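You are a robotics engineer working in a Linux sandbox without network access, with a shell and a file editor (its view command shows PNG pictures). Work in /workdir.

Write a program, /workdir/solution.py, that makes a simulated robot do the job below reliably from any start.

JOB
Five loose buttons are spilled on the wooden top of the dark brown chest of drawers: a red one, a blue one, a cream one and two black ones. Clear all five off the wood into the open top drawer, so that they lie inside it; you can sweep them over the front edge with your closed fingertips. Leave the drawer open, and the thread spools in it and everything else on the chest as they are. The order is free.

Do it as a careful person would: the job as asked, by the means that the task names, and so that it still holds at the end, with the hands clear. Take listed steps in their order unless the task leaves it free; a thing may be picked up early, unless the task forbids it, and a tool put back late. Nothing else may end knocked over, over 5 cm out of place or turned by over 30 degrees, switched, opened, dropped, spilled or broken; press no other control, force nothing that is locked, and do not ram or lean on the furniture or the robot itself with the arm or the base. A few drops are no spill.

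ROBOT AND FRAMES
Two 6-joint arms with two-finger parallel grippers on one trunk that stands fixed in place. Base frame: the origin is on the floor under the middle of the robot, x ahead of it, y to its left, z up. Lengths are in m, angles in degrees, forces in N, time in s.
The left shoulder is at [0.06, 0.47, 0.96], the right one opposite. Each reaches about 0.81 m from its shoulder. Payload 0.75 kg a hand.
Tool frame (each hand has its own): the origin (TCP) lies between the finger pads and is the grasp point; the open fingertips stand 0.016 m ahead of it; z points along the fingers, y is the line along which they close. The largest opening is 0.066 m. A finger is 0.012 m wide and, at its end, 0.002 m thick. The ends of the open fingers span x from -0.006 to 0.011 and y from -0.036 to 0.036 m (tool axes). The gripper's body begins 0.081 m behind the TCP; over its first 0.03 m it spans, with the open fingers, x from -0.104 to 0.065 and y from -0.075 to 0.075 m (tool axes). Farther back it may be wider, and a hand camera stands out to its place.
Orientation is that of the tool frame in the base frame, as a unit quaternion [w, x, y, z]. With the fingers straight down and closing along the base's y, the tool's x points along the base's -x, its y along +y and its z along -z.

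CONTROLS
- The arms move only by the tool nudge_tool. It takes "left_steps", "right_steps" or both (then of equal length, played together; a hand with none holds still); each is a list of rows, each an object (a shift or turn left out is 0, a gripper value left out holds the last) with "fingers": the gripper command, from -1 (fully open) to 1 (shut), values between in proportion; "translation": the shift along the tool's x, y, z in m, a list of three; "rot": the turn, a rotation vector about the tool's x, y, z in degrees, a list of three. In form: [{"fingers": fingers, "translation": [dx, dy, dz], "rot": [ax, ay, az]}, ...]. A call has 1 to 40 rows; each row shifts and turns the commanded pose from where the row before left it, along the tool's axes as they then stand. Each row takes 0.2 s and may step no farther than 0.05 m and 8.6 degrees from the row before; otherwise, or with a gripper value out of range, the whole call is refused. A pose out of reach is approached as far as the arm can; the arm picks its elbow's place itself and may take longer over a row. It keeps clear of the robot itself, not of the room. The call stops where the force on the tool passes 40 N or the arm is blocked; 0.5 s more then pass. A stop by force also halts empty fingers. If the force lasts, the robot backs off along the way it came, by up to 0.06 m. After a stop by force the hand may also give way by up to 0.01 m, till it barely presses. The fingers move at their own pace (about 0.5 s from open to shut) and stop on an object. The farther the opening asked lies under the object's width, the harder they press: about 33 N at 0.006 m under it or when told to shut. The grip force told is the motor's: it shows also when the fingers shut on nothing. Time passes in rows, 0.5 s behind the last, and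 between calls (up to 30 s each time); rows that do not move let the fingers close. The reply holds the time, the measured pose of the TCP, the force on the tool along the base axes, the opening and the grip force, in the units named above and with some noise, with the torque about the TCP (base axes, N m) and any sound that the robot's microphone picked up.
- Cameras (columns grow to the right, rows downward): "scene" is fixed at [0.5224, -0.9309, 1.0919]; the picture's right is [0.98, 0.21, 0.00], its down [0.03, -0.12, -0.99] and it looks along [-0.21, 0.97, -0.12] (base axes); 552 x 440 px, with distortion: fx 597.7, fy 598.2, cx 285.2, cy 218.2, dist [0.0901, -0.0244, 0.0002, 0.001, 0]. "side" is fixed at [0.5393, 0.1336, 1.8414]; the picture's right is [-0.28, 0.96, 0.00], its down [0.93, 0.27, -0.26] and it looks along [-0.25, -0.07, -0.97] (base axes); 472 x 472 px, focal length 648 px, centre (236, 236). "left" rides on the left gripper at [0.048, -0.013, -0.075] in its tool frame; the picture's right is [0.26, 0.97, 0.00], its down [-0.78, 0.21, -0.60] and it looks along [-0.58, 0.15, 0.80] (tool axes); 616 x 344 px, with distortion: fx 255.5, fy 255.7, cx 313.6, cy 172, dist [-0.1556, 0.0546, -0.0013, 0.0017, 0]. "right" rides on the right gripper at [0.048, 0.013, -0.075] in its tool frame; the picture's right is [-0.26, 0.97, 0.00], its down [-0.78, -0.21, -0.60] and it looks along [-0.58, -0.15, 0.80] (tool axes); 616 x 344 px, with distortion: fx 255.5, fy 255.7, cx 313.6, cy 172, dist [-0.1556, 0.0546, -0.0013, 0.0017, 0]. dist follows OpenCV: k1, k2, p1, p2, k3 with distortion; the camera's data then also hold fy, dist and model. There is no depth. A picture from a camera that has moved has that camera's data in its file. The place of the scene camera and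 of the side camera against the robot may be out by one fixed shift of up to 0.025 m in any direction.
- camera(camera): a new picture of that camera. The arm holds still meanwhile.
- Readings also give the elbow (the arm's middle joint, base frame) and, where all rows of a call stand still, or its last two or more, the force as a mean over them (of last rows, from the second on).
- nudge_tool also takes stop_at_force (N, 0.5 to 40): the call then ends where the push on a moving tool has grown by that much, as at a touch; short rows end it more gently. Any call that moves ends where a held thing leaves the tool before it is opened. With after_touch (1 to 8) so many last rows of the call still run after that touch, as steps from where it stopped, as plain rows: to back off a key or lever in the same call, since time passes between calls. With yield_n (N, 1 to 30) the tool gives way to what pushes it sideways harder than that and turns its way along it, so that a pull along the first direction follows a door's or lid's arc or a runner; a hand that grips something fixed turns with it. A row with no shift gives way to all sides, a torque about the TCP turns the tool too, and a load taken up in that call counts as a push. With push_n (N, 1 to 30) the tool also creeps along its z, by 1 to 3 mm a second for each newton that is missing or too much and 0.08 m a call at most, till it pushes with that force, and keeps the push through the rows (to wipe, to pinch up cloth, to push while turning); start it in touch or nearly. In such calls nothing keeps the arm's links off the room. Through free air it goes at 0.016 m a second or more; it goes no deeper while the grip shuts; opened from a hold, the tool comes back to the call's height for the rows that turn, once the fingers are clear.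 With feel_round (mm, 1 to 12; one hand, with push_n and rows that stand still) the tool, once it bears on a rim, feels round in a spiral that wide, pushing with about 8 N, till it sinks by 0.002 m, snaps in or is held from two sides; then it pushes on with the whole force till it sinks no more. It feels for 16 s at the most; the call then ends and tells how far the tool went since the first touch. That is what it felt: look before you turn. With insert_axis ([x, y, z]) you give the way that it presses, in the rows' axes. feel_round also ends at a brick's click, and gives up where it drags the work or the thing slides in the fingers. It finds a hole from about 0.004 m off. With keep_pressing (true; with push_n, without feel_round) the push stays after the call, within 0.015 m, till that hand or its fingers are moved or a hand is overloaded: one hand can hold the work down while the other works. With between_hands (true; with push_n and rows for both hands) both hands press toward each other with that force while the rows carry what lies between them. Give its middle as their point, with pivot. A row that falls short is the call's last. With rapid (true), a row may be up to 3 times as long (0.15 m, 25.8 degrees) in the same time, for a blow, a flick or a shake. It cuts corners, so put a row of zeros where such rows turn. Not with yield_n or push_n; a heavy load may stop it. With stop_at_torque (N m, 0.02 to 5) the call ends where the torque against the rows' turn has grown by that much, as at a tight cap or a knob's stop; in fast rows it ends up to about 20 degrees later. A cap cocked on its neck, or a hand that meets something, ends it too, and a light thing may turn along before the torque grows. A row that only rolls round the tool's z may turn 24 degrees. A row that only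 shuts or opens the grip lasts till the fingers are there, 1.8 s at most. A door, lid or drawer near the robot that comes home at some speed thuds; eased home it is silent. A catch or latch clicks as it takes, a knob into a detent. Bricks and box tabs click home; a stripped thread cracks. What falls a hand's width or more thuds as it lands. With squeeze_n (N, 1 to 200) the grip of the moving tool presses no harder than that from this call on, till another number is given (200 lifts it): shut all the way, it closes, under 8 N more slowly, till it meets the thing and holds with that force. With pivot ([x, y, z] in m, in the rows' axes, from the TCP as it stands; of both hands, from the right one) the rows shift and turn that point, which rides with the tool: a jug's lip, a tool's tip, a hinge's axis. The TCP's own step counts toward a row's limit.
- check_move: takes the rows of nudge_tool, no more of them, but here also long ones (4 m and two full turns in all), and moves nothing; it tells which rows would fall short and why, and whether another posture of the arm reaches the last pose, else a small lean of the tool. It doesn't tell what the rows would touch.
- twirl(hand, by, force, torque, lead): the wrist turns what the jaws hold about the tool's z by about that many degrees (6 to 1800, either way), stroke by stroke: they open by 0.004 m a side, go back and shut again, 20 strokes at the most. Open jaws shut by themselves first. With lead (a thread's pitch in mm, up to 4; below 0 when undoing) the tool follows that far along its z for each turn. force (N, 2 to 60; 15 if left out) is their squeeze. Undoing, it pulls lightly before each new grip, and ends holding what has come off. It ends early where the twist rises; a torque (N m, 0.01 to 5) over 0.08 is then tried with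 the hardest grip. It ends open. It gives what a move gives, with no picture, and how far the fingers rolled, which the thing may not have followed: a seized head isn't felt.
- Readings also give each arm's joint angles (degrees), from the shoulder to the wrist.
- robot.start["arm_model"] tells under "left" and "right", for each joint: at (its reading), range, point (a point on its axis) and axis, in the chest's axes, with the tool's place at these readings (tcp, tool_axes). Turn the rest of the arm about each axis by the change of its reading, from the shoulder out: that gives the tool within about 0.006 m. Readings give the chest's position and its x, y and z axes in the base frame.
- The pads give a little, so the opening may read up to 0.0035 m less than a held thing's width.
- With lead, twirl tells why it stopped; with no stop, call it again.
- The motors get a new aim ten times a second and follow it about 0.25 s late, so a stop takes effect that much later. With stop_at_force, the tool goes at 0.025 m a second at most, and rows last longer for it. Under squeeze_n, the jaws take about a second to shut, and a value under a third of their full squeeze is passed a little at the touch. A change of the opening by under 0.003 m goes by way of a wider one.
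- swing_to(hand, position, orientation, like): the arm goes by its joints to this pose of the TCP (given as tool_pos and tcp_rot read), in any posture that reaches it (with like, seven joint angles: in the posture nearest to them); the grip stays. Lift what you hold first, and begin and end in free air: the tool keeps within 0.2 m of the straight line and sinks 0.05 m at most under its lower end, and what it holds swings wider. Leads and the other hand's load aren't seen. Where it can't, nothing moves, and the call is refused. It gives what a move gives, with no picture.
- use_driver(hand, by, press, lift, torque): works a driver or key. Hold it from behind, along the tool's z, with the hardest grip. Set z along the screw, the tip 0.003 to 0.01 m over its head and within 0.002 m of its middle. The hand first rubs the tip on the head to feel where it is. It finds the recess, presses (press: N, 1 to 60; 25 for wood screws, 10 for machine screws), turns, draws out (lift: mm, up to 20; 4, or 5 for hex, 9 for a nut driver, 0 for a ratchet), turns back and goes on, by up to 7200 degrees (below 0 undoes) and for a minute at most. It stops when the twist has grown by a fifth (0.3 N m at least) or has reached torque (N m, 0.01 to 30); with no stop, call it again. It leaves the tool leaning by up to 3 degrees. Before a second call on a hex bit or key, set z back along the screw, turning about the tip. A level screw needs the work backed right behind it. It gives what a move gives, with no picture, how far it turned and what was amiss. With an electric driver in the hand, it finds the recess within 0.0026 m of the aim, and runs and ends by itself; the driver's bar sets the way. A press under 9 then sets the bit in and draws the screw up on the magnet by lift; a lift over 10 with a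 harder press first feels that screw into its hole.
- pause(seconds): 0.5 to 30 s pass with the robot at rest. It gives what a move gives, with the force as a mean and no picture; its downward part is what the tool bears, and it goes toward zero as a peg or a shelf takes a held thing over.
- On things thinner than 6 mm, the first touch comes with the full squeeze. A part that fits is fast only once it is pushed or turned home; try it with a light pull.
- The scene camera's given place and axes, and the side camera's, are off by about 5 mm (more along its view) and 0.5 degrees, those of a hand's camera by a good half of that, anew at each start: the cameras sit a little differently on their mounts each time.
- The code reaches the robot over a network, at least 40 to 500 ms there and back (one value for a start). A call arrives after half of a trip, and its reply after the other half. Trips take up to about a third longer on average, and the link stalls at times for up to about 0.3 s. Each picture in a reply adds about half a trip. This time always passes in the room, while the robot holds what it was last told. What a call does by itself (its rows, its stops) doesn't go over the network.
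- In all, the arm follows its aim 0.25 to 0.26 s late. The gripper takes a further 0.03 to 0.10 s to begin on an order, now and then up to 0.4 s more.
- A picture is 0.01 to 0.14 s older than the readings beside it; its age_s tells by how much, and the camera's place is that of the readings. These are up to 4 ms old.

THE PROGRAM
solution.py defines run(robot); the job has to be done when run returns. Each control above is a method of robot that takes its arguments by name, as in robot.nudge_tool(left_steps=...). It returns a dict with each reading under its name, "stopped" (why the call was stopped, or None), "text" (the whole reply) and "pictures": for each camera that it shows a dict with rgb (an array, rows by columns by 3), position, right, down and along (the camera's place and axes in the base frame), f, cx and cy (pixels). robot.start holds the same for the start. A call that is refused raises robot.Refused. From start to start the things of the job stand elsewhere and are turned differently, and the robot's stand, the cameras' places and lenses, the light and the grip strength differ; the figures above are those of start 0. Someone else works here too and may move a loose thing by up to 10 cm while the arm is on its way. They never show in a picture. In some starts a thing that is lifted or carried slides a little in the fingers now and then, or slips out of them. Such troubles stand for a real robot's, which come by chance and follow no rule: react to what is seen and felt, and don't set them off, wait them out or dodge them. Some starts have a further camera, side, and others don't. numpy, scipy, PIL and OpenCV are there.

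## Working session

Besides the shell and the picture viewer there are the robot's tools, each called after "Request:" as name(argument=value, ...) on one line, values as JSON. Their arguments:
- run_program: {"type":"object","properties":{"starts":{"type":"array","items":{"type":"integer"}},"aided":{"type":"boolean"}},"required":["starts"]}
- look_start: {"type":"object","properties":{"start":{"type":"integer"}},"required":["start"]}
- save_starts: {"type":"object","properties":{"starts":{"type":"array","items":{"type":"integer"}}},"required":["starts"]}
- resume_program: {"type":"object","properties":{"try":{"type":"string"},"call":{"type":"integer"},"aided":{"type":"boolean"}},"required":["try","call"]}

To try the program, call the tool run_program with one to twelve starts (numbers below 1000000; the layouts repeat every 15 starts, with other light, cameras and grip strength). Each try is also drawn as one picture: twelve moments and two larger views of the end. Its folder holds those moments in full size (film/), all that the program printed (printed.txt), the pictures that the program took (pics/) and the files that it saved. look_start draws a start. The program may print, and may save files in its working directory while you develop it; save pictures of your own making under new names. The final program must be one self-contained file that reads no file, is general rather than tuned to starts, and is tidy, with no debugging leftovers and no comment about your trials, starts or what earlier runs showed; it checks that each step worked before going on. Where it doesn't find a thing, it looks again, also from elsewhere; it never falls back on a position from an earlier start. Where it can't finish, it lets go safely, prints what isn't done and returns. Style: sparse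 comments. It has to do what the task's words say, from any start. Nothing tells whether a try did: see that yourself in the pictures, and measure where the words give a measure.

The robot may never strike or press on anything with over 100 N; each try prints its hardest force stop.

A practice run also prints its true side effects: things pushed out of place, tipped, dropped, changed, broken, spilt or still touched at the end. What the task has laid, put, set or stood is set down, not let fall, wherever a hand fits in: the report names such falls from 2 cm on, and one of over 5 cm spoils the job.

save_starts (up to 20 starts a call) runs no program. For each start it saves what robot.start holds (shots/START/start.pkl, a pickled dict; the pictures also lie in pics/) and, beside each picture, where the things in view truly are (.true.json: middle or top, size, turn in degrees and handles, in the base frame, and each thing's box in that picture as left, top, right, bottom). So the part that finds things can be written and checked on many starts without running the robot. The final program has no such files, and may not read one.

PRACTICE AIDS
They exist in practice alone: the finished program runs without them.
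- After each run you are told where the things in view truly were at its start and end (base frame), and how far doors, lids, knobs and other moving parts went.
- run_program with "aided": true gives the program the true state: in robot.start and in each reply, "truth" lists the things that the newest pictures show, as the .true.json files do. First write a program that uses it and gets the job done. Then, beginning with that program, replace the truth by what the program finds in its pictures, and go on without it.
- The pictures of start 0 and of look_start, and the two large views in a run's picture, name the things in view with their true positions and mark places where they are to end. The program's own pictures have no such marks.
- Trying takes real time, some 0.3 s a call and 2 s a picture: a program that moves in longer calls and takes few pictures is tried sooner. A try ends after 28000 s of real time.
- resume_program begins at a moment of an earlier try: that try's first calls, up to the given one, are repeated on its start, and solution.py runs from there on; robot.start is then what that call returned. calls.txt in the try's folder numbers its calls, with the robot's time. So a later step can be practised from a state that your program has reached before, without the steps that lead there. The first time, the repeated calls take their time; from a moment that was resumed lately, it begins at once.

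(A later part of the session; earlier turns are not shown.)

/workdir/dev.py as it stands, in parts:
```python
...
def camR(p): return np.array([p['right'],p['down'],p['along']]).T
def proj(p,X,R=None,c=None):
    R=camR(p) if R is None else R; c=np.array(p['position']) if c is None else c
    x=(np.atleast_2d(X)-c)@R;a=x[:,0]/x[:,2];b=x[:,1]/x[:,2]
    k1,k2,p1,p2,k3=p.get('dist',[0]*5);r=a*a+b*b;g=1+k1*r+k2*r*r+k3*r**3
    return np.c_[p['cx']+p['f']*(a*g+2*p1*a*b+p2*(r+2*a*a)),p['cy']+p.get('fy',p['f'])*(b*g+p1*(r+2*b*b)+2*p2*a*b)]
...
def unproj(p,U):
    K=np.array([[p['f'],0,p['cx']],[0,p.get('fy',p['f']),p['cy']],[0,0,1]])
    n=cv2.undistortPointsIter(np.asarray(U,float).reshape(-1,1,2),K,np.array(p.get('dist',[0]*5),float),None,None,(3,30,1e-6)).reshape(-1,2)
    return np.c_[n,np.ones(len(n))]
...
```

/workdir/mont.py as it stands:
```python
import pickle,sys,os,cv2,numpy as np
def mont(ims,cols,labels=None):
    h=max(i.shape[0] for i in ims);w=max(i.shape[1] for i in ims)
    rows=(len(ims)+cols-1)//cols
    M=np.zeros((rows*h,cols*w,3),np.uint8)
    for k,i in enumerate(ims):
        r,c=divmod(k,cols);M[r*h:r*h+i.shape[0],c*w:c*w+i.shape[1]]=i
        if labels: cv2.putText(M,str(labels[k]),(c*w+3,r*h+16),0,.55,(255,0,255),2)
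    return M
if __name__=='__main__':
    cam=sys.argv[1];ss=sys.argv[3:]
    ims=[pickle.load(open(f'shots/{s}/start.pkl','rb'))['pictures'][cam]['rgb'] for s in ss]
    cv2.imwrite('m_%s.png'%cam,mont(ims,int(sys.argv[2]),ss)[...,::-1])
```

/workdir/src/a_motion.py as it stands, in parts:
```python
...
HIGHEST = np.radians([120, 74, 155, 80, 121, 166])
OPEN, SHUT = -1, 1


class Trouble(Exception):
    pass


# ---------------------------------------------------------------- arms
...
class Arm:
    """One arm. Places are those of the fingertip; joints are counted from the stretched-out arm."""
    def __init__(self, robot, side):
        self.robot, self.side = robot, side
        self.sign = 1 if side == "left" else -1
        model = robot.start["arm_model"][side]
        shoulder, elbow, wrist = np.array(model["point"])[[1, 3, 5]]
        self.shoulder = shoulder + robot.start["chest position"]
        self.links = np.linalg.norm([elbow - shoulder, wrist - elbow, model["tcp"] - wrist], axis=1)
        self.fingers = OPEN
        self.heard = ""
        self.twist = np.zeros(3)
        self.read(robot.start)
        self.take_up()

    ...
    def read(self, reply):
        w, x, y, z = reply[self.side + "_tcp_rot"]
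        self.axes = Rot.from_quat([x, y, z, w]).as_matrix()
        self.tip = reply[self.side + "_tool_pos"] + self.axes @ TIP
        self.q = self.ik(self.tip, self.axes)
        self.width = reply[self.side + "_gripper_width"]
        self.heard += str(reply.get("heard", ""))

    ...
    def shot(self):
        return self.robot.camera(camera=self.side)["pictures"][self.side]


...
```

View /workdir/v.png

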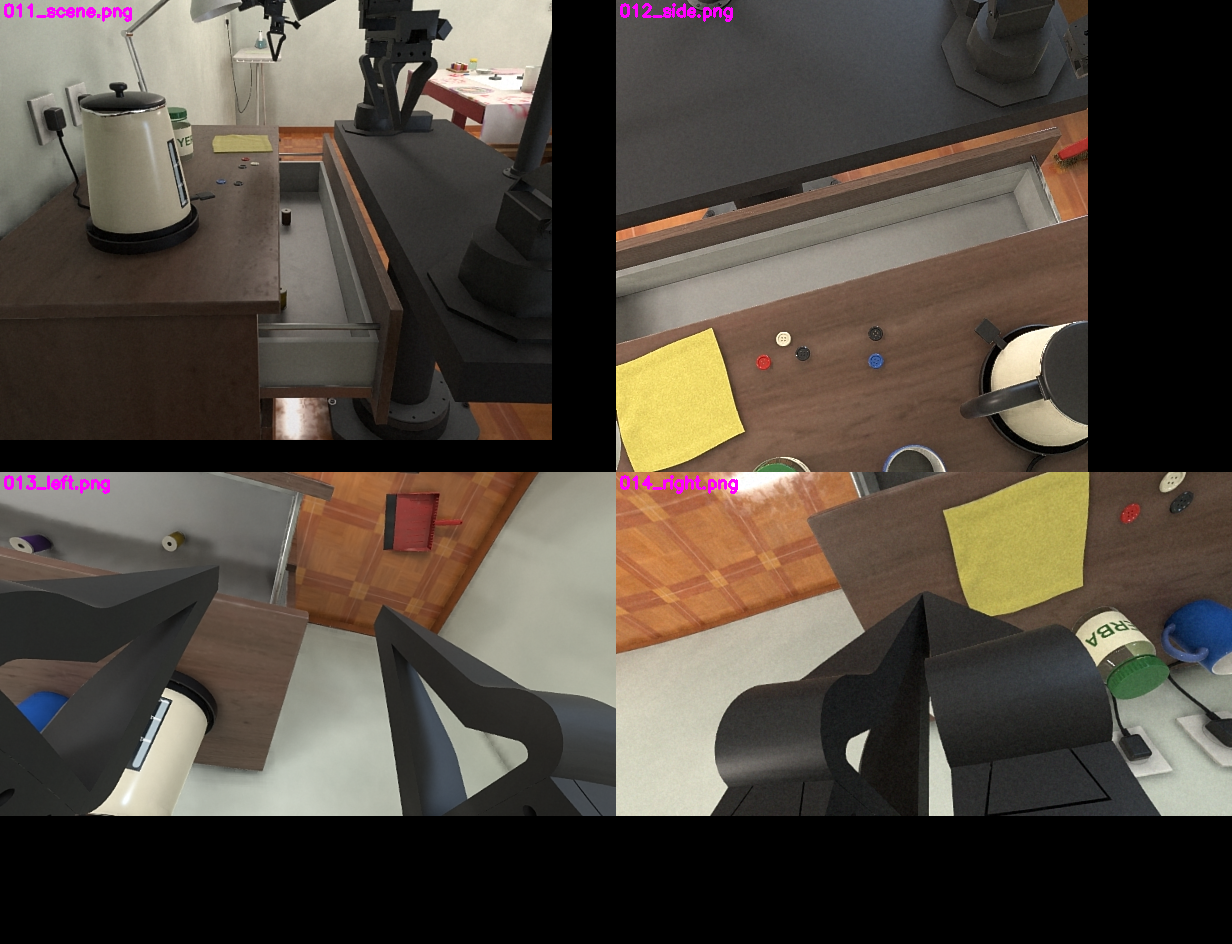

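```bash
cd /workdir && cat > f1.py <<'E'
import pickle,cv2,numpy as np
from dev import *
from mont import mont
TIP=np.array([.003,0,.016])
def outline(v,half,sec):
    out=[]
    for s in(-1,1):
        P=np.array([[x,s*(half+y),.016-h] for h,x0,x1,y0,y1 in sec for x in np.linspace(x0,x1,4) for y in np.linspace(y0,y1,4)])
        X=v['tip']+(P-TIP)@v['axes'].T
        out.append(cv2.convexHull(proj(v['pic'],X).astype(np.float32))[:,0])
    return out
ims=[]
A=[(0,-.003,.009,0,.002),(.055,-.025,.023,0,.025)]
B=[(.043,-.02,.026,0,.022),(.075,-.03,.03,0,.04)]
def draw(v,half):
    im=np.clip(v['pic']['rgb']*1.0,0,255);im=(255*(im/255)**.6).astype(np.uint8).copy()
    for sec,c in((A,(255,0,0)),(B,(0,255,0))):
        for o in outline(v,half,sec): cv2.polylines(im,[o.astype(np.int32)],True,c,1)
    ims.append(im)
for s in(0,1,3):
    d=pickle.load(open(f'runs/006_start{s}/survey.pkl','rb'))
    draw(d['views'][2],.033);draw(d['views'][8],.033)
L=pickle.load(open('runs/007_start3/log.pkl','rb'))
for i in(0,3,7,9):draw(L[i],0)
cv2.imwrite('v.png',mont(ims,3)[...,::-1])
E
python3 f1.py
```

```text
(no output)
```

View /workdir/v.png

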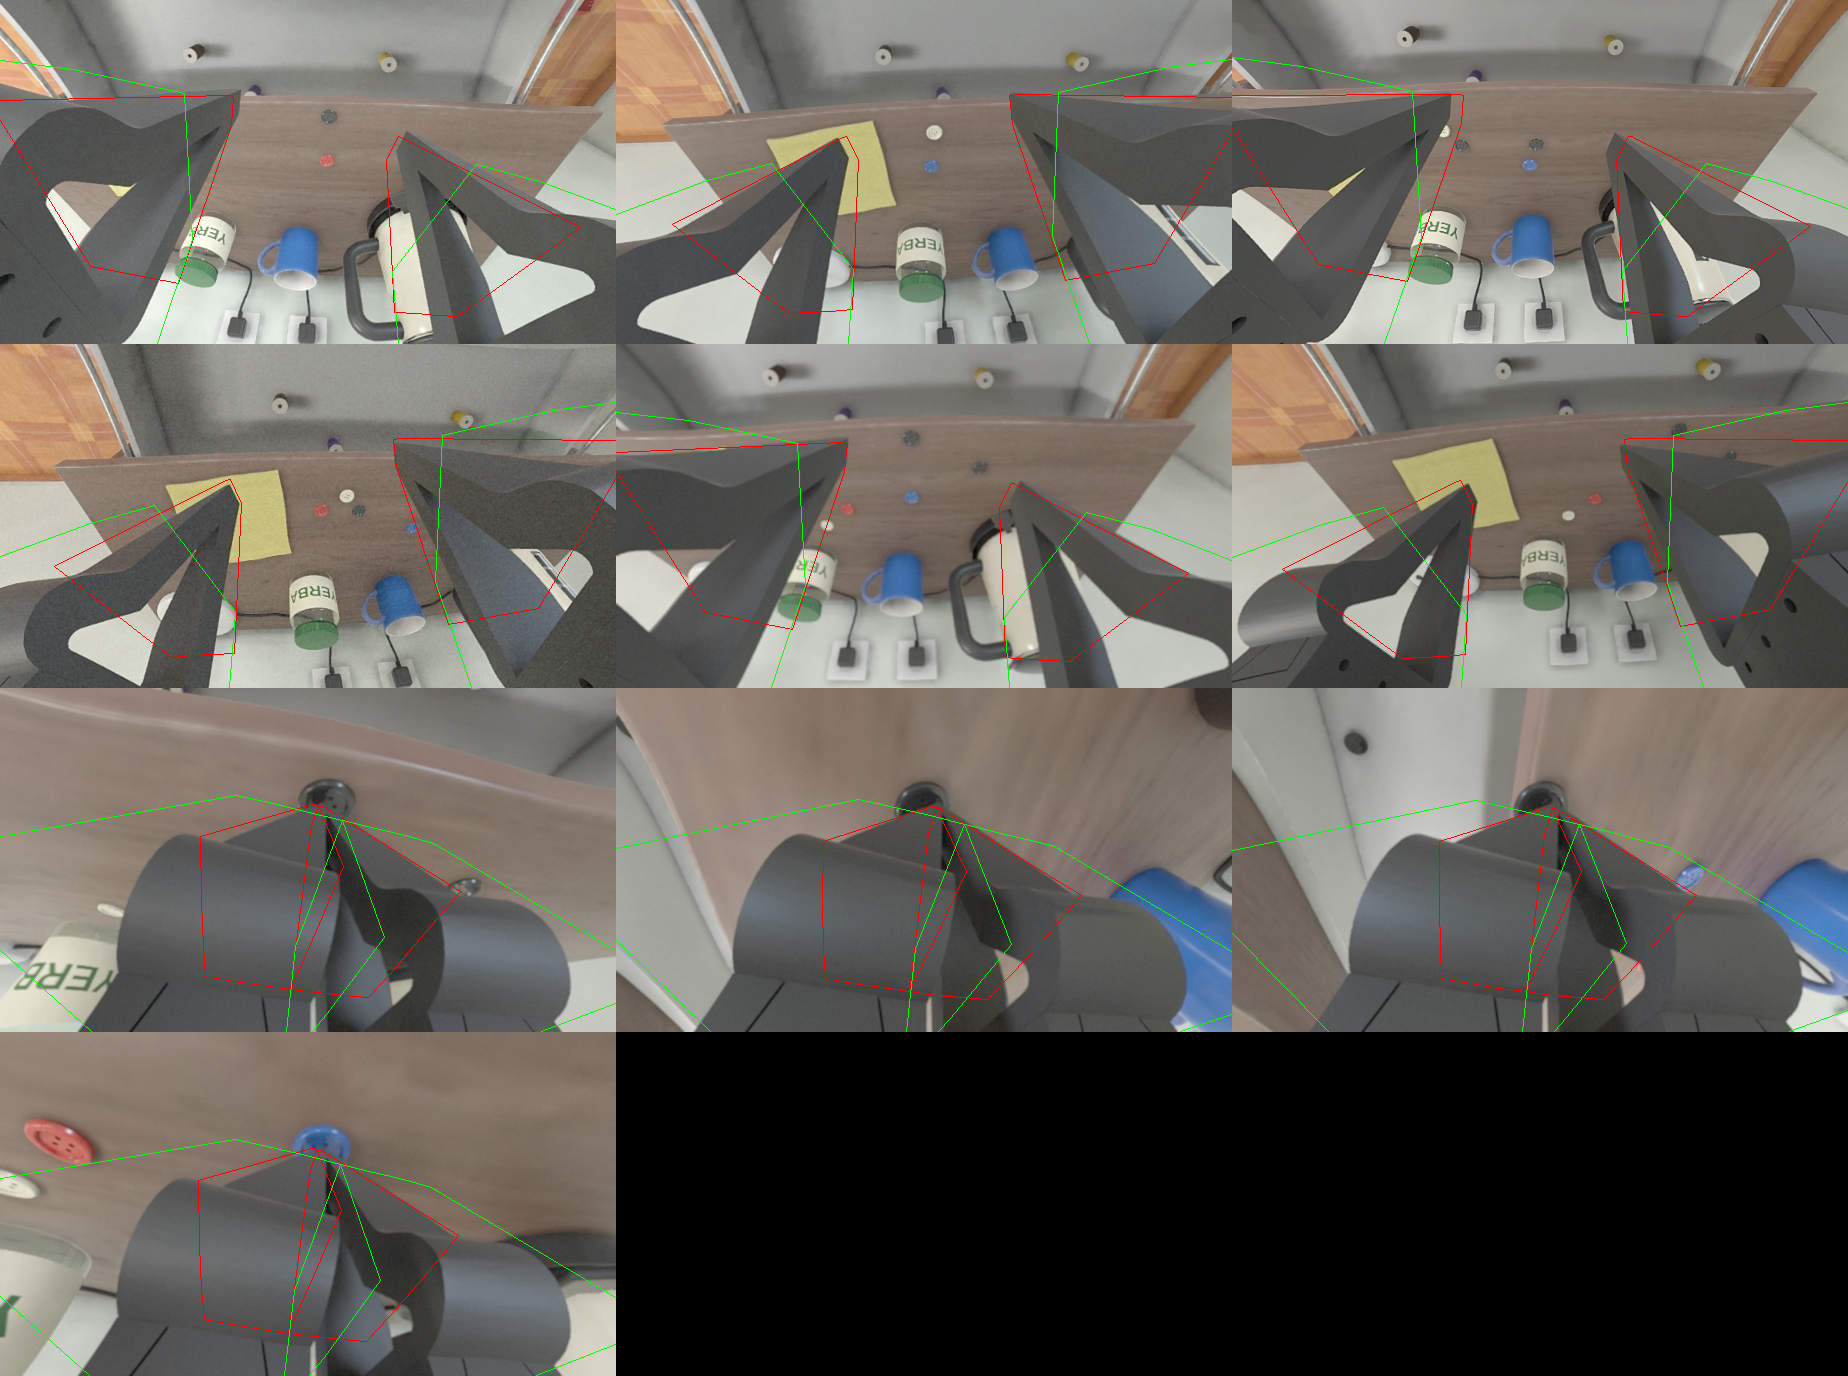

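```bash
cd /workdir && cat > src/b_view.py <<'E'


# ---------------------------------------------------------------- pictures

class View:
    """A picture of a hand camera, with its pixels sorted into wood, fingers and the rest."""

    def __init__(self, arm):
        pic = arm.shot()
        self.arm, self.q, self.tip = arm, arm.q, arm.tip
        self.lens = np.array([[pic["f"], 0, pic["cx"]], [0, pic.get("fy", pic["f"]), pic["cy"]], [0, 0, 1.0]])
        self.dist = np.array(pic.get("dist", np.zeros(5)), float)
        self.mount = np.array(pic["position"]) - arm.tip, np.array([pic["right"], pic["down"], pic["along"]]).T
        self.place(np.eye(3), np.zeros(3))
        light = np.log(cv2.GaussianBlur(pic["rgb"].astype(np.float32), (0, 0), 0.8) + 6)
        self.light = light[..., 1]
        self.red, self.yellow = light[..., 0] - light[..., 1], light[..., 1] - light[..., 2]
        outline, tips = self.fingers()
        brown = (self.red > 0.11) & (self.red < 0.36) & (outline == 0)
        if brown.sum() > 2000:
            self.red, self.yellow, self.light = [c - np.median(c[brown]) for c in (self.red, self.yellow, self.light)]
        self.wood = (self.red > -0.09) & (self.red < 0.2) & (brown.sum() > 2000)
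        self.fit_fingers(outline, tips)
        self.wood &= self.open

    def place(self, skew, shift):
        self.position, self.axes = self.tip + shift + skew @ self.mount[0], skew @ self.mount[1]

    def project(self, points):
        p = (points - self.position) @ self.axes
        depth = np.maximum(p[..., 2], 1e-3)
        x, y = p[..., 0] / depth, p[..., 1] / depth
        k1, k2, p1, p2, k3 = self.dist
        r = x * x + y * y
        gain = 1 + r * (k1 + r * (k2 + r * k3))
        return np.stack([self.lens[0, 2] + self.lens[0, 0] * (x * gain + 2 * p1 * x * y + p2 * (r + 2 * x * x)),
                         self.lens[1, 2] + self.lens[1, 1] * (y * gain + 2 * p2 * x * y + p1 * (r + 2 * y * y))], -1)

    def rays(self, pixels):
        flat = cv2.undistortPointsIter(np.asarray(pixels, float).reshape(-1, 1, 2), self.lens, self.dist,
                                       None, None, (3, 20, 1e-4))[:, 0]
        return np.c_[flat, np.ones(len(flat))]

    def cast(self, rays, z):
        d = rays @ self.axes.T
        return self.position + d * ((z - self.position[2]) / np.minimum(d[..., 2], -1e-3))[..., None]

    def sample(self, points, *images):
        """The images' values where a 2-d array of points shows, 0 outside the picture."""
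        pixels = np.clip(self.project(points), -1e4, 1e4).astype(np.float32)
        return [cv2.remap(image.astype(np.float32), pixels, None, cv2.INTER_LINEAR) for image in images]

    def fingers(self):
        outline, tips = np.zeros(self.light.shape, np.uint8), np.zeros(self.light.shape, np.uint8)
        for sign in (-1, 1):
            points = np.array([[x, sign * (self.arm.width / 2 + y), -h] for h, back, front, thick in FINGER
                               for x in np.linspace(back, front, 3) for y in (0, thick)])
            pixels = self.project(self.tip + points @ self.arm.axes.T)
            cv2.fillConvexPoly(outline, cv2.convexHull(np.round(pixels * 8).astype(np.int32)), 1, shift=3)
            cv2.circle(tips, pixels[:6].mean(0).astype(int).tolist(), 80, 1, -1)
        return outline, tips

    def fit_fingers(self, outline, tips):
        """The camera sits a little off on its mount: the fingers' outline against the wood shows how."""
        reach, disc = 18, cv2.getStructuringElement(cv2.MORPH_ELLIPSE, (9, 9))
        rim = (cv2.dilate(outline, disc).astype(np.float32) + cv2.erode(outline, disc) - 2 * outline) * tips
        rim -= tips * (rim != 0) * rim[rim != 0].mean()
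        key = self.arm.fingers
        self.arm.rim_fit[key] = self.arm.rim_fit.get(key, 0) + cv2.matchTemplate(
            np.pad(self.wood.astype(np.float32), reach, "edge"), rim, cv2.TM_CCORR)
        fit = self.arm.rim_fit[key]
        self.slip = np.array(cv2.minMaxLoc(fit)[3]) - reach if fit.max() > 100 else np.zeros(2, int)
        outline = ndi.shift(outline, self.slip[::-1], order=0, mode="nearest")
        self.open = ndi.distance_transform_edt(outline == 0) > np.where(tips, 3, 10)
        depth = -self.mount[0] @ self.mount[1][:, 2]
        self.mount = self.mount[0] - self.mount[1][:, :2] @ self.slip * depth / self.lens[0, 0], self.mount[1]
E
python3 - <<'E'
import re
s=open('src/a_motion.py').read()
s=s.replace('''OPEN, SHUT = -1, 1
''','''OPEN, SHUT = -1, 1
# sections of a finger: distance from its end, least and greatest x, thickness
FINGER = [(0, -0.006, 0.006, 0.002), (0.055, -0.028, 0.021, 0.026), (0.068, -0.033, 0.028, 0.03), (0.1, -0.04, -0.02, 0.04)]
''')
s=s.replace('''        self.twist = np.zeros(3)
''','''        self.twist = np.zeros(3)
        self.rim_fit = {}
''')
open('src/a_motion.py','w').write(s)
E
cat > off.py <<'E'
import pickle,glob,cv2,numpy as np,time
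from mont import mont
exec(''.join(open(f).read() for f in sorted(glob.glob('src/[a-y]_*.py'))))
np.set_printoptions(precision=3,suppress=True,linewidth=170)
class FakeRobot:
    def __init__(s,start): s.start=start
def fake_arms(start): 
    r=FakeRobot(start);return {s:Arm(r,s) for s in('left','right')}
def mkview(A,v):
    a=A[v['side']];a.tip,a.axes,a.q=v['tip'],v['axes'],v['q'];a.width=v.get('width',0);a.fingers=OPEN if a.width>.03 else SHUT
    a.shot=lambda:v['pic'];V=View(a);V.rgb=v['pic']['rgb'];return V
def load(s):
    d=pickle.load(open(f'runs/006_start{s}/survey.pkl','rb'));A=fake_arms(d['start'])
    return d,A,[mkview(A,v) for v in d['views']]
def paint(V):
    im=(255*(V.rgb/255)**.7)
    im[V.wood]=im[V.wood]*.6+np.array([0,100,0]);im[~V.open]=im[~V.open]*.7+np.array([70,0,0])
    return im.astype(np.uint8)
def show(ims,cols,labels=None,f='v.png'): cv2.imwrite(f,mont(ims,cols,labels)[...,::-1])
STARTS=[0,1,17,3,4,5,6,9,10,11,12,13]
E
cat > f2.py <<'E'
from off import *
ims=[]
for s in STARTS:
    t=time.time();d,A,V=load(s);print(s,[tuple(map(int,v.slip)) for v in V],round(time.time()-t,1))
    if s in(0,1,3,5):ims+=[paint(V[3]),paint(V[9])]
L=pickle.load(open('runs/007_start3/log.pkl','rb'));d,A,V=load(3)
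V=[mkview(A,v) for v in L];print([tuple(map(int,v.slip)) for v in V])
ims+=[paint(V[i]) for i in(0,3,7,9)]
show(ims,3)
E
python3 f2.py
```

```text
0 [(3, 5), (3, 5), (4, -2), (4, -2), (5, -2), (5, -1), (13, -14), (-16, 12), (-1, -16), (-1, -16), (-1, -16), (0, -12)] 0.3
1 [(-17, -18), (-15, -1), (-15, -1), (-15, -1), (-15, -1), (-15, -1), (-2, -10), (1, 10), (0, -7), (0, -7), (-1, -8), (-1, -7)] 0.3
17 [(-13, -6), (-3, -3), (-10, -5), (-10, -5), (-10, -5), (-10, -3), (-12, -8), (-5, -10), (-11, -10), (-11, -10), (-11, -11), (-11, -10)] 0.2
3 [(0, -14), (-1, -2), (-1, -2), (-1, -2), (-1, -2), (-1, -2), (-18, -3), (1, -9), (0, -8), (-2, -8), (-1, -9), (0, -8)] 0.3
4 [(-6, -6), (-6, -6), (-6, -6), (-6, -6), (-5, -5), (-5, -5), (9, -4), (7, -17), (8, -17), (8, -17), (9, -4), (9, -4)] 0.3
5 [(-5, 8), (-18, 10), (-18, 10), (12, 14), (12, 14), (-2, -2), (-18, 16), (18, 18), (18, 18), (18, 18), (18, 18), (18, 18)] 0.3
6 [(-17, -1), (0, 5), (0, 5), (0, 5), (0, 5), (0, 5), (-16, 1), (-18, -5), (-1, -9), (-1, -9), (-1, -10), (0, 0)] 0.3
9 [(-4, -1), (-4, -7), (-4, -7), (-4, -8), (-4, -8), (-4, -9), (-5, -3), (0, -4), (10, 18), (10, 18), (-4, -9), (-4, -4)] 0.3
10 [(-3, 12), (-2, 5), (-2, 5), (10, 17), (-2, 5), (11, 18), (-3, -1), (12, 12), (12, 12), (12, 12), (-2, -8), (12, 12)] 0.2
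11 [(-1, -13), (-1, -13), (-1, -13), (-1, -13), (-1, -13), (0, -14), (-13, -3), (16, -9), (-7, -16), (-6, -16), (-6, -16), (-3, -4)] 0.3
12 [(2, -10), (2, -10), (2, -15), (1, -13), (2, -16), (2, -18), (14, 9), (10, 10), (10, 10), (10, 10), (6, 1), (6, 1)] 0.3
13 [(-10, -7), (0, -4), (-1, -4), (0, -4), (-1, -4), (-1, -4), (-10, 0), (7, -5), (7, -4), (7, -4), (7, -4), (12, -6)] 0.3
[(13, 14), (13, 13), (13, 13), (10, 11), (10, 11), (10, 11), (11, 11), (11, 11), (11, 11), (12, 11), (12, 11), (12, 11), (10, 11), (10, 11), (10, 11), (10, 11), (10, 11)]
```

View /workdir/v.png

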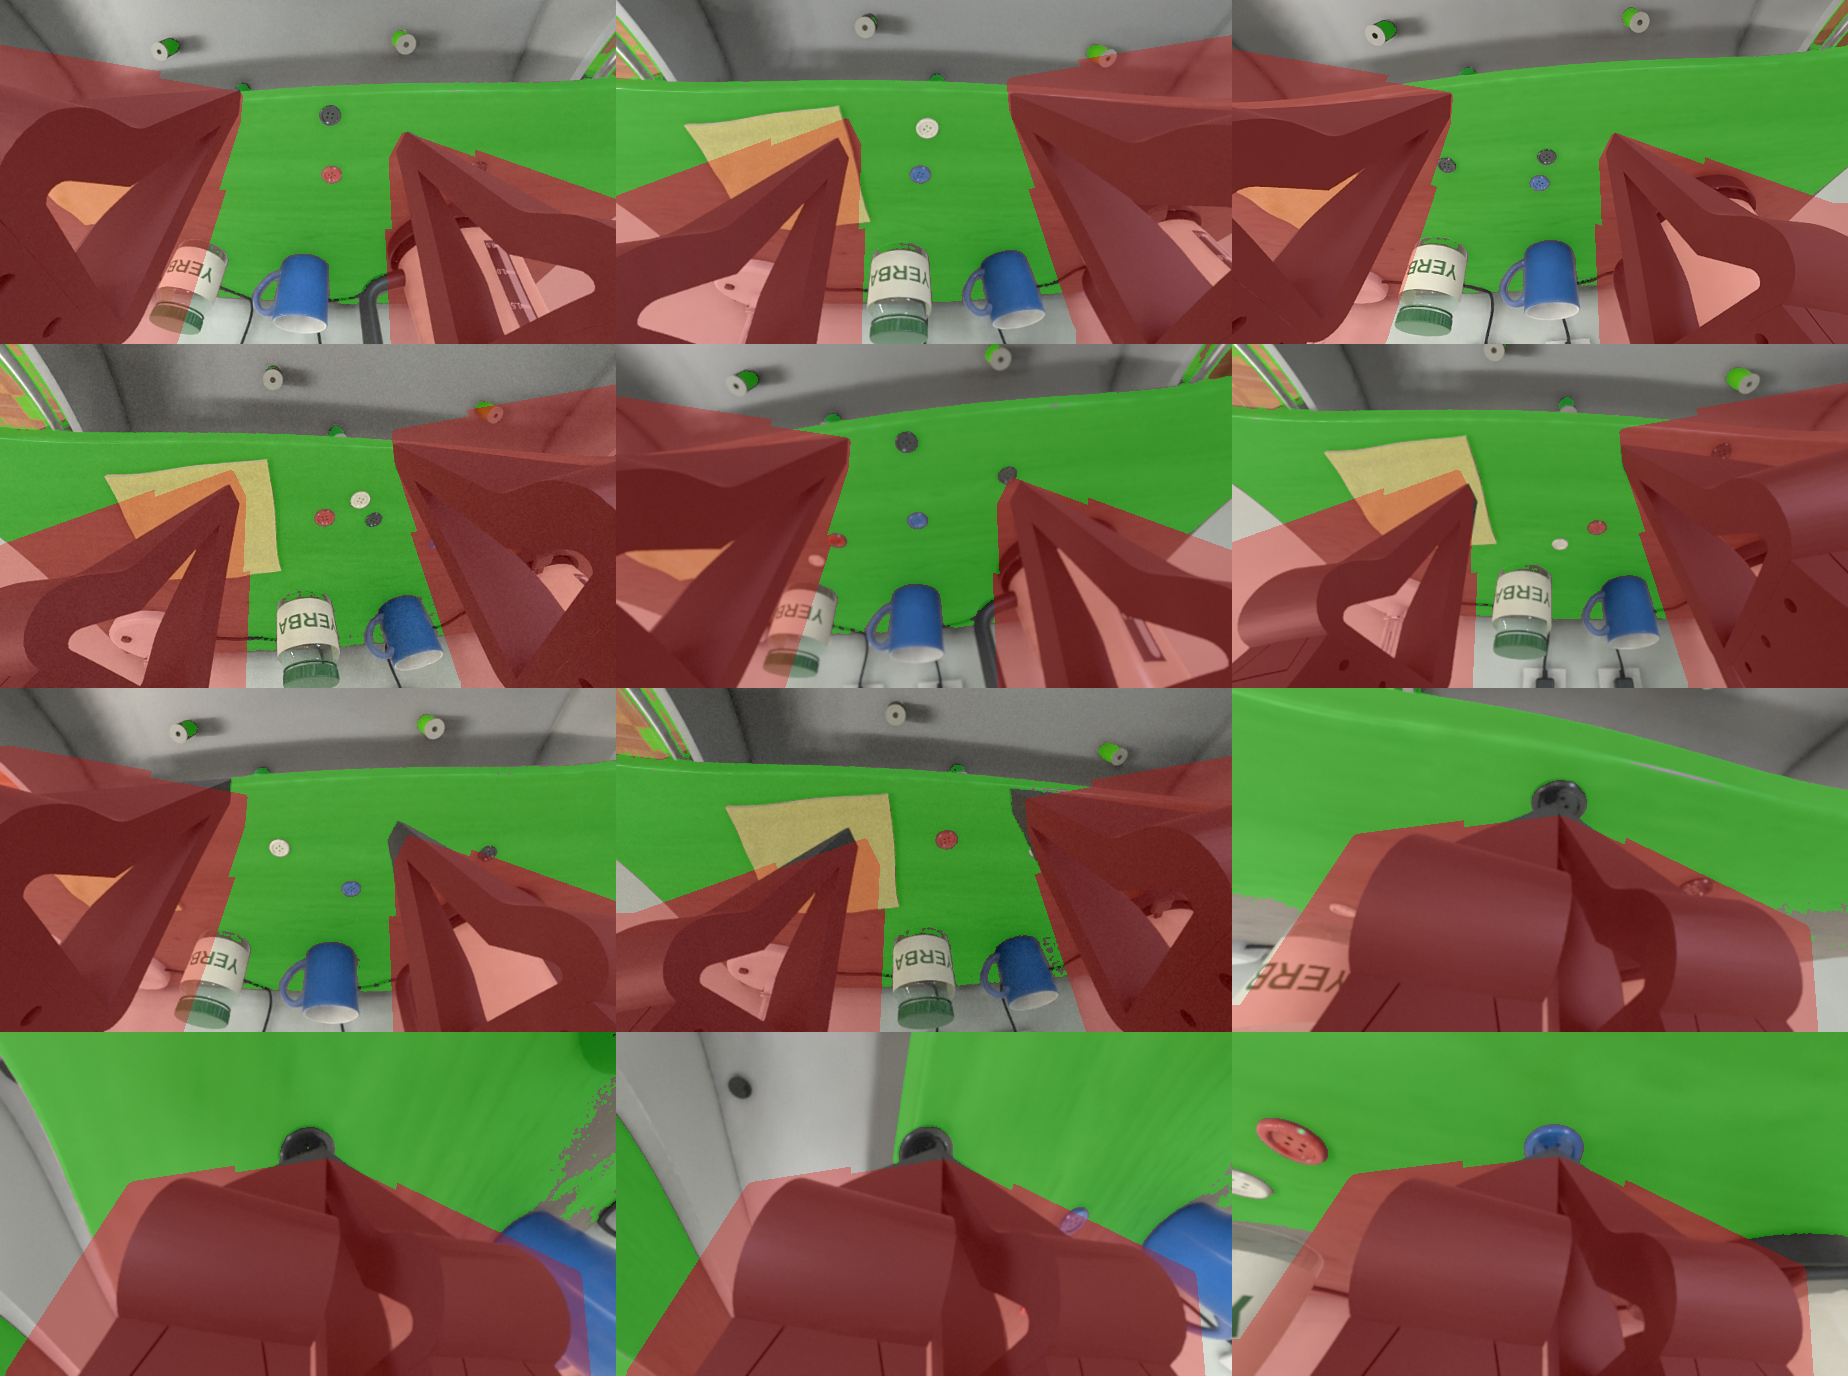

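```bash
cd /workdir && cat > f3.py <<'E'
from off import *
from scipy.optimize import least_squares
S=[]
def sil(vs):
    bg=0
    for v in vs:
        g=np.log(cv2.GaussianBlur(v['pic']['rgb'].astype(np.float32),(0,0),.7)+6);a=g[...,0]-g[...,1]
        w=np.median(a[(a>.12)&(a<.33)]);L=np.median(g[...,1][(a>.12)&(a<.33)])
        bg=bg+((a>w-.06)|(g[...,1]>L+.35)|(g[...,2]-g[...,0]>.7))
    m=ndi.binary_opening(bg==0,iterations=2)
    lab,n=ndi.label(m);sz=ndi.sum(m,lab,range(1,n+1));m=np.isin(lab,1+np.nonzero(sz>8000)[0])
    return m
for s in (0,1,3,4,6,9,11,13):
    d=pickle.load(open(f'runs/006_start{s}/survey.pkl','rb'))
    for k in(0,6): S.append((d['views'][k],sil(d['views'][k:k+6]),.033))
L=pickle.load(open('runs/007_start3/log.pkl','rb'));S.append((L[0],sil(L),0))
pickle.dump(S,open('sil.pkl','wb'))
show([cv2.resize(np.dstack([m*255]*3).astype(np.uint8),None,fx=.6,fy=.6) for v,m,h in S],4)
E
python3 f3.py
```

```text
(no output)
```

View /workdir/v.png

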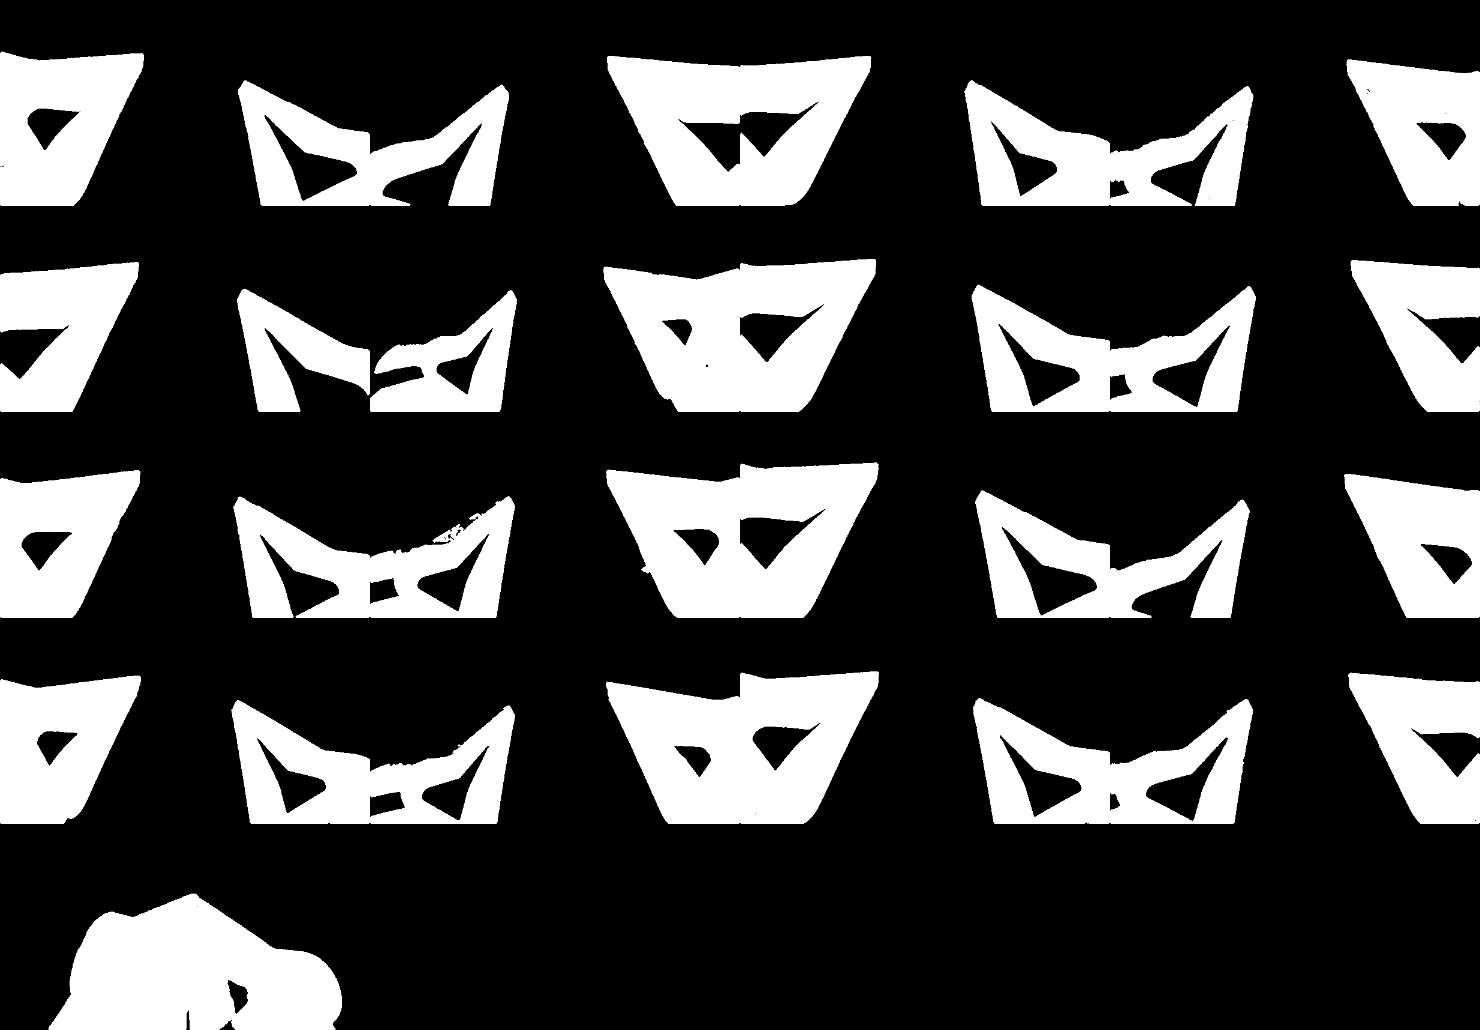

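```bash
cd /workdir && cat > f4.py <<'E'
from off import *
import dev
S=pickle.load(open('sil.pkl','rb'))
D=[]
for v,m,h in S:
    m=ndi.binary_fill_holes(np.pad(m,((0,1),(1,1)),constant_values=1)[:, :])[:-1,1:-1] if 0 else m
    D.append(ndi.distance_transform_edt(~m)-ndi.distance_transform_edt(m))
def res(p):
    f0,f1,b0,b1,t0,t1=p[:6];r=[]
    for i,(v,m,half) in enumerate(S):
        c=p[6+3*i:9+3*i]/1e3
        for s in(-1,1):
            h=np.linspace(.002,.03,8)
            P=[np.c_[f0/1e3+f1*h,s*(half+t0/1e3+t1*h),-h]]
            if half: 
                h=np.linspace(.002,.06,10);P.append(np.c_[b0/1e3+b1*h,s*half+0*h,-h]);P.append([[f0/1e3,s*half,0]])
            U=dev.proj(v['pic'],v['tip']+(np.vstack(P)+c)@v['axes'].T)
            r+=list(ndi.map_coordinates(D[i],U.T[::-1],order=1,mode='nearest'))
        r+=list(c/.005)
    return np.array(r)
p=np.r_[6,.27,-6,-.42,2,.42,np.zeros(3*len(S))]
for sc in(10,2,1):
    o=least_squares(res,p,loss='soft_l1',f_scale=sc,x_scale=np.r_[1,.03,1,.03,1,.03,np.ones(3*len(S))],diff_step=None);p=o.x
print(p[:6]);print(p[6:].reshape(-1,3));print(np.median(abs(o.fun)))
E
python3 f4.py
```

```text
[ 1.9047  0.2725 -7.2024  0.1772  7.1543  0.2231]
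[[ 3.53    2.7892  6.1062]
 [ 1.8516 -2.2749  6.4468]
 [-1.2142 -4.1597 10.3785]
 [-1.7709 -1.6651  7.9753]
 [ 3.7197  2.8217  2.9153]
 [-6.7468 -0.7559 16.8848]
 [ 3.7832 -0.036   5.9067]
 [-0.232   1.989  11.0875]
 [-0.9683  1.4581  8.4081]
 [-0.222  -1.4137  6.0286]
 [ 4.0723  1.0222  8.7407]
 [-2.2173 -3.4748  6.344 ]
 [-0.2172  0.4534  9.2965]
 [-4.0117 -2.1903  6.7729]
 [ 3.1936  1.7084  7.0938]
 [ 1.0472  0.42    9.0302]
 [-4.1554  4.3857 16.1851]]
2.593016742244372
```

```bash
cd /workdir && cat > f4.py <<'E'
from off import *
import dev
S=pickle.load(open('sil.pkl','rb'))
S=[s for i,s in enumerate(S) if i not in(9,)]
B=[]
for v,m,h in S:
    lab,n=ndi.label(~m);m=lab!=lab[0,300]
    e=m&~ndi.binary_erosion(m,border_value=1);U=np.argwhere(e)[:,::-1].astype(float)
    T=dev.proj(v['pic'],v['tip']+np.array([[0,h,0],[0,-h,0]])@v['axes'].T)
    d=np.linalg.norm(U[:,None]-T,axis=2).min(1);B.append(U[d<85][::5])
def sd(poly,U):
    a=poly;b=np.roll(poly,-1,0);t=b-a;n=np.c_[t[:,1],-t[:,0]];n/=np.linalg.norm(n,axis=1)[:,None]+1e-9
    if ((poly.mean(0)-a)*n).sum(1).mean()>0:n=-n
    return ((U[:,None]-a)*n).sum(-1).max(1)
from scipy.spatial import ConvexHull
def res(p):
    f0,f1,b0,b1,t0,t1=p[:6];r=[]
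    for i,(v,m,half) in enumerate(S):
        c=p[6+3*i:9+3*i]/1e3;d=[]
        for s in(-1,1):
            P=np.array([[x,s*(half+y),-h] for h in(0,.06) for x in(f0/1e3+f1*h,b0/1e3+b1*h) for y in(0,t0/1e3+t1*h)])
            X=(v['tip']+(P+c)@v['axes'].T-v['pic']['position'])@dev.camR(v['pic']);U=X[:,:2]/X[:,2:]*255.5
            d.append(sd(U[ConvexHull(U).vertices],Bn[i]))
        r+=list(np.min(d,0));r+=list(c/.0015)
    return np.array(r)
Bn=[dev.unproj(v['pic'],b)[:,:2]*255.5 for (v,m,h),b in zip(S,B)]
p=np.r_[6,.27,-6,-.42,2,.42,np.zeros(3*len(S))]
for sc in(10,1):
    o=least_squares(res,p,loss='soft_l1',f_scale=sc,x_scale=np.r_[1,.03,1,.03,1,.03,np.ones(3*len(S))],max_nfev=40);p=o.x
print(p[:6]);print(p[6:].reshape(-1,3),p[6:].reshape(-1,3).mean(0));print(np.median(abs(o.fun)))
E
time python3 f4.py
```

```text
[ 6.5298  0.1927 -2.1985 -0.1927  2.2141  0.4598]
[[ 2.2037  0.942  -0.1097]
 [ 2.0013 -0.379  -4.9129]
 [-1.6835 -6.1379  1.669 ]
 [-2.0754  0.4276 -1.9898]
 [ 2.5575  0.3263 -4.101 ]
 [-6.0594  0.3008  5.3776]
 [ 2.3167 -2.6125  0.2227]
 [ 0.4559  3.6265 -1.3237]
 [-1.4236 -0.1375 -0.1613]
 [ 3.422  -1.4605 -0.6644]
 [-2.0611 -2.0014 -3.9147]
 [-1.6119 -1.8389  2.706 ]
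 [-4.2122 -0.8423 -1.5345]
 [ 1.6998 -0.9014  1.096 ]
 [ 1.081   2.3219 -2.1998]
 [-0.2608  2.0403 -0.1768]] [-0.2281 -0.3954 -0.6261]
0.6279863850705988
real	0m8.289s
user	0m10.183s
sys	0m0.174s
```

```bash
cd /workdir && python3 - <<'E'
s=open('src/a_motion.py').read()
a=s.index('# sections of a finger');b=s.index('\n\n\nclass Trouble')
s=s[:a]+'''# a finger's wedge and root as sections: distance from its end, least and greatest x, thickness
FINGER = ([(0.0, -0.0022, 0.0065, 0.0022), (0.06, -0.014, 0.018, 0.03)],
          [(0.05, -0.012, 0.012, 0.028), (0.066, -0.016, 0.027, 0.034), (0.1, -0.03, -0.015, 0.045)])'''+s[b:]
open('src/a_motion.py','w').write(s)
s=open('src/b_view.py').read()
a=s.index('        for sign in (-1, 1):');b=s.index('        return outline, tips')
s=s[:a]+'''        for sign in (-1, 1):
            for part in FINGER:
                points = np.array([[x, sign * (self.arm.width / 2 + y), -h] for h, back, front, thick in part
                                   for x in (back, front) for y in (0, thick)])
                pixels = self.project(self.tip + points @ self.arm.axes.T)
                cv2.fillConvexPoly(outline, cv2.convexHull(np.round(pixels * 8).astype(np.int32)), 1, shift=3)
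            end = self.project(self.tip + sign * self.arm.width / 2 * self.arm.axes[:, 1])
            cv2.circle(tips, end.astype(int).tolist(), 70, 1, -1)
'''+s[b:]
s=s.replace('reach, disc = 18,','reach, disc = 22,')
open('src/b_view.py','w').write(s)
E
python3 f2.py
```

```text
0 [(2, -4), (4, -4), (5, -5), (5, -5), (6, -5), (5, -5), (22, 3), (2, 1), (2, 1), (2, 0), (1, -1), (2, 0)] 0.3
1 [(-17, 2), (-16, 0), (-15, -1), (-15, -1), (-15, -1), (-15, -1), (7, 13), (0, 4), (0, 3), (3, 10), (1, 9), (1, 9)] 0.3
17 [(-4, -5), (-1, -5), (2, -4), (2, -4), (1, -5), (1, -5), (-15, -6), (-3, 14), (-3, 13), (-3, 12), (-3, 12), (-3, 12)] 0.3
3 [(-1, -1), (-1, -1), (-1, -2), (-1, -2), (7, -1), (-1, -2), (-21, -1), (5, 21), (5, 21), (5, 21), (6, 22), (6, 22)] 0.3
4 [(-4, -7), (-3, -7), (-4, -7), (-3, -7), (-3, -7), (-3, -7), (7, -13), (15, -1), (14, -1), (12, -2), (7, -14), (14, -2)] 0.3
5 [(-3, -1), (-2, -1), (-2, -1), (-2, -2), (-2, -2), (-2, -2), (12, 11), (4, 11), (4, 10), (4, 11), (3, 10), (3, 10)] 0.3
6 [(-2, 6), (-1, 5), (-1, 5), (0, 5), (0, 5), (0, 5), (0, 0), (-21, -12), (3, 7), (3, 6), (3, 6), (3, 6)] 0.3
9 [(-4, -9), (-4, -9), (-4, -10), (2, -9), (2, -9), (2, -9), (0, 15), (1, 15), (0, 14), (0, 13), (0, 14), (0, 13)] 0.3
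10 [(-1, 6), (-1, 6), (-1, 6), (-2, 6), (-1, 6), (-1, 6), (-1, 3), (0, 3), (0, 3), (0, 3), (0, 3), (0, 3)] 0.3
11 [(-5, 1), (-6, 2), (-6, 2), (-5, 2), (-5, 2), (-5, 2), (2, -16), (7, -19), (0, 14), (0, 14), (0, 14), (0, 14)] 0.2
12 [(-3, 8), (-4, 9), (-4, 8), (-4, 7), (-4, 7), (-4, 7), (8, 2), (7, 3), (6, 3), (7, 2), (7, 2), (7, 2)] 0.2
13 [(-2, -5), (-1, -5), (0, -6), (0, -7), (0, -6), (-1, -6), (2, -1), (7, -1), (2, -1), (2, -2), (2, -2), (1, -1)] 0.3
[(7, 2), (8, 2), (7, 2), (7, 2), (7, 2), (7, 2), (5, 1), (5, 1), (5, 1), (7, 2), (7, 2), (7, 2), (7, 2), (7, 2), (7, 2), (7, 2), (7, 2)]
```

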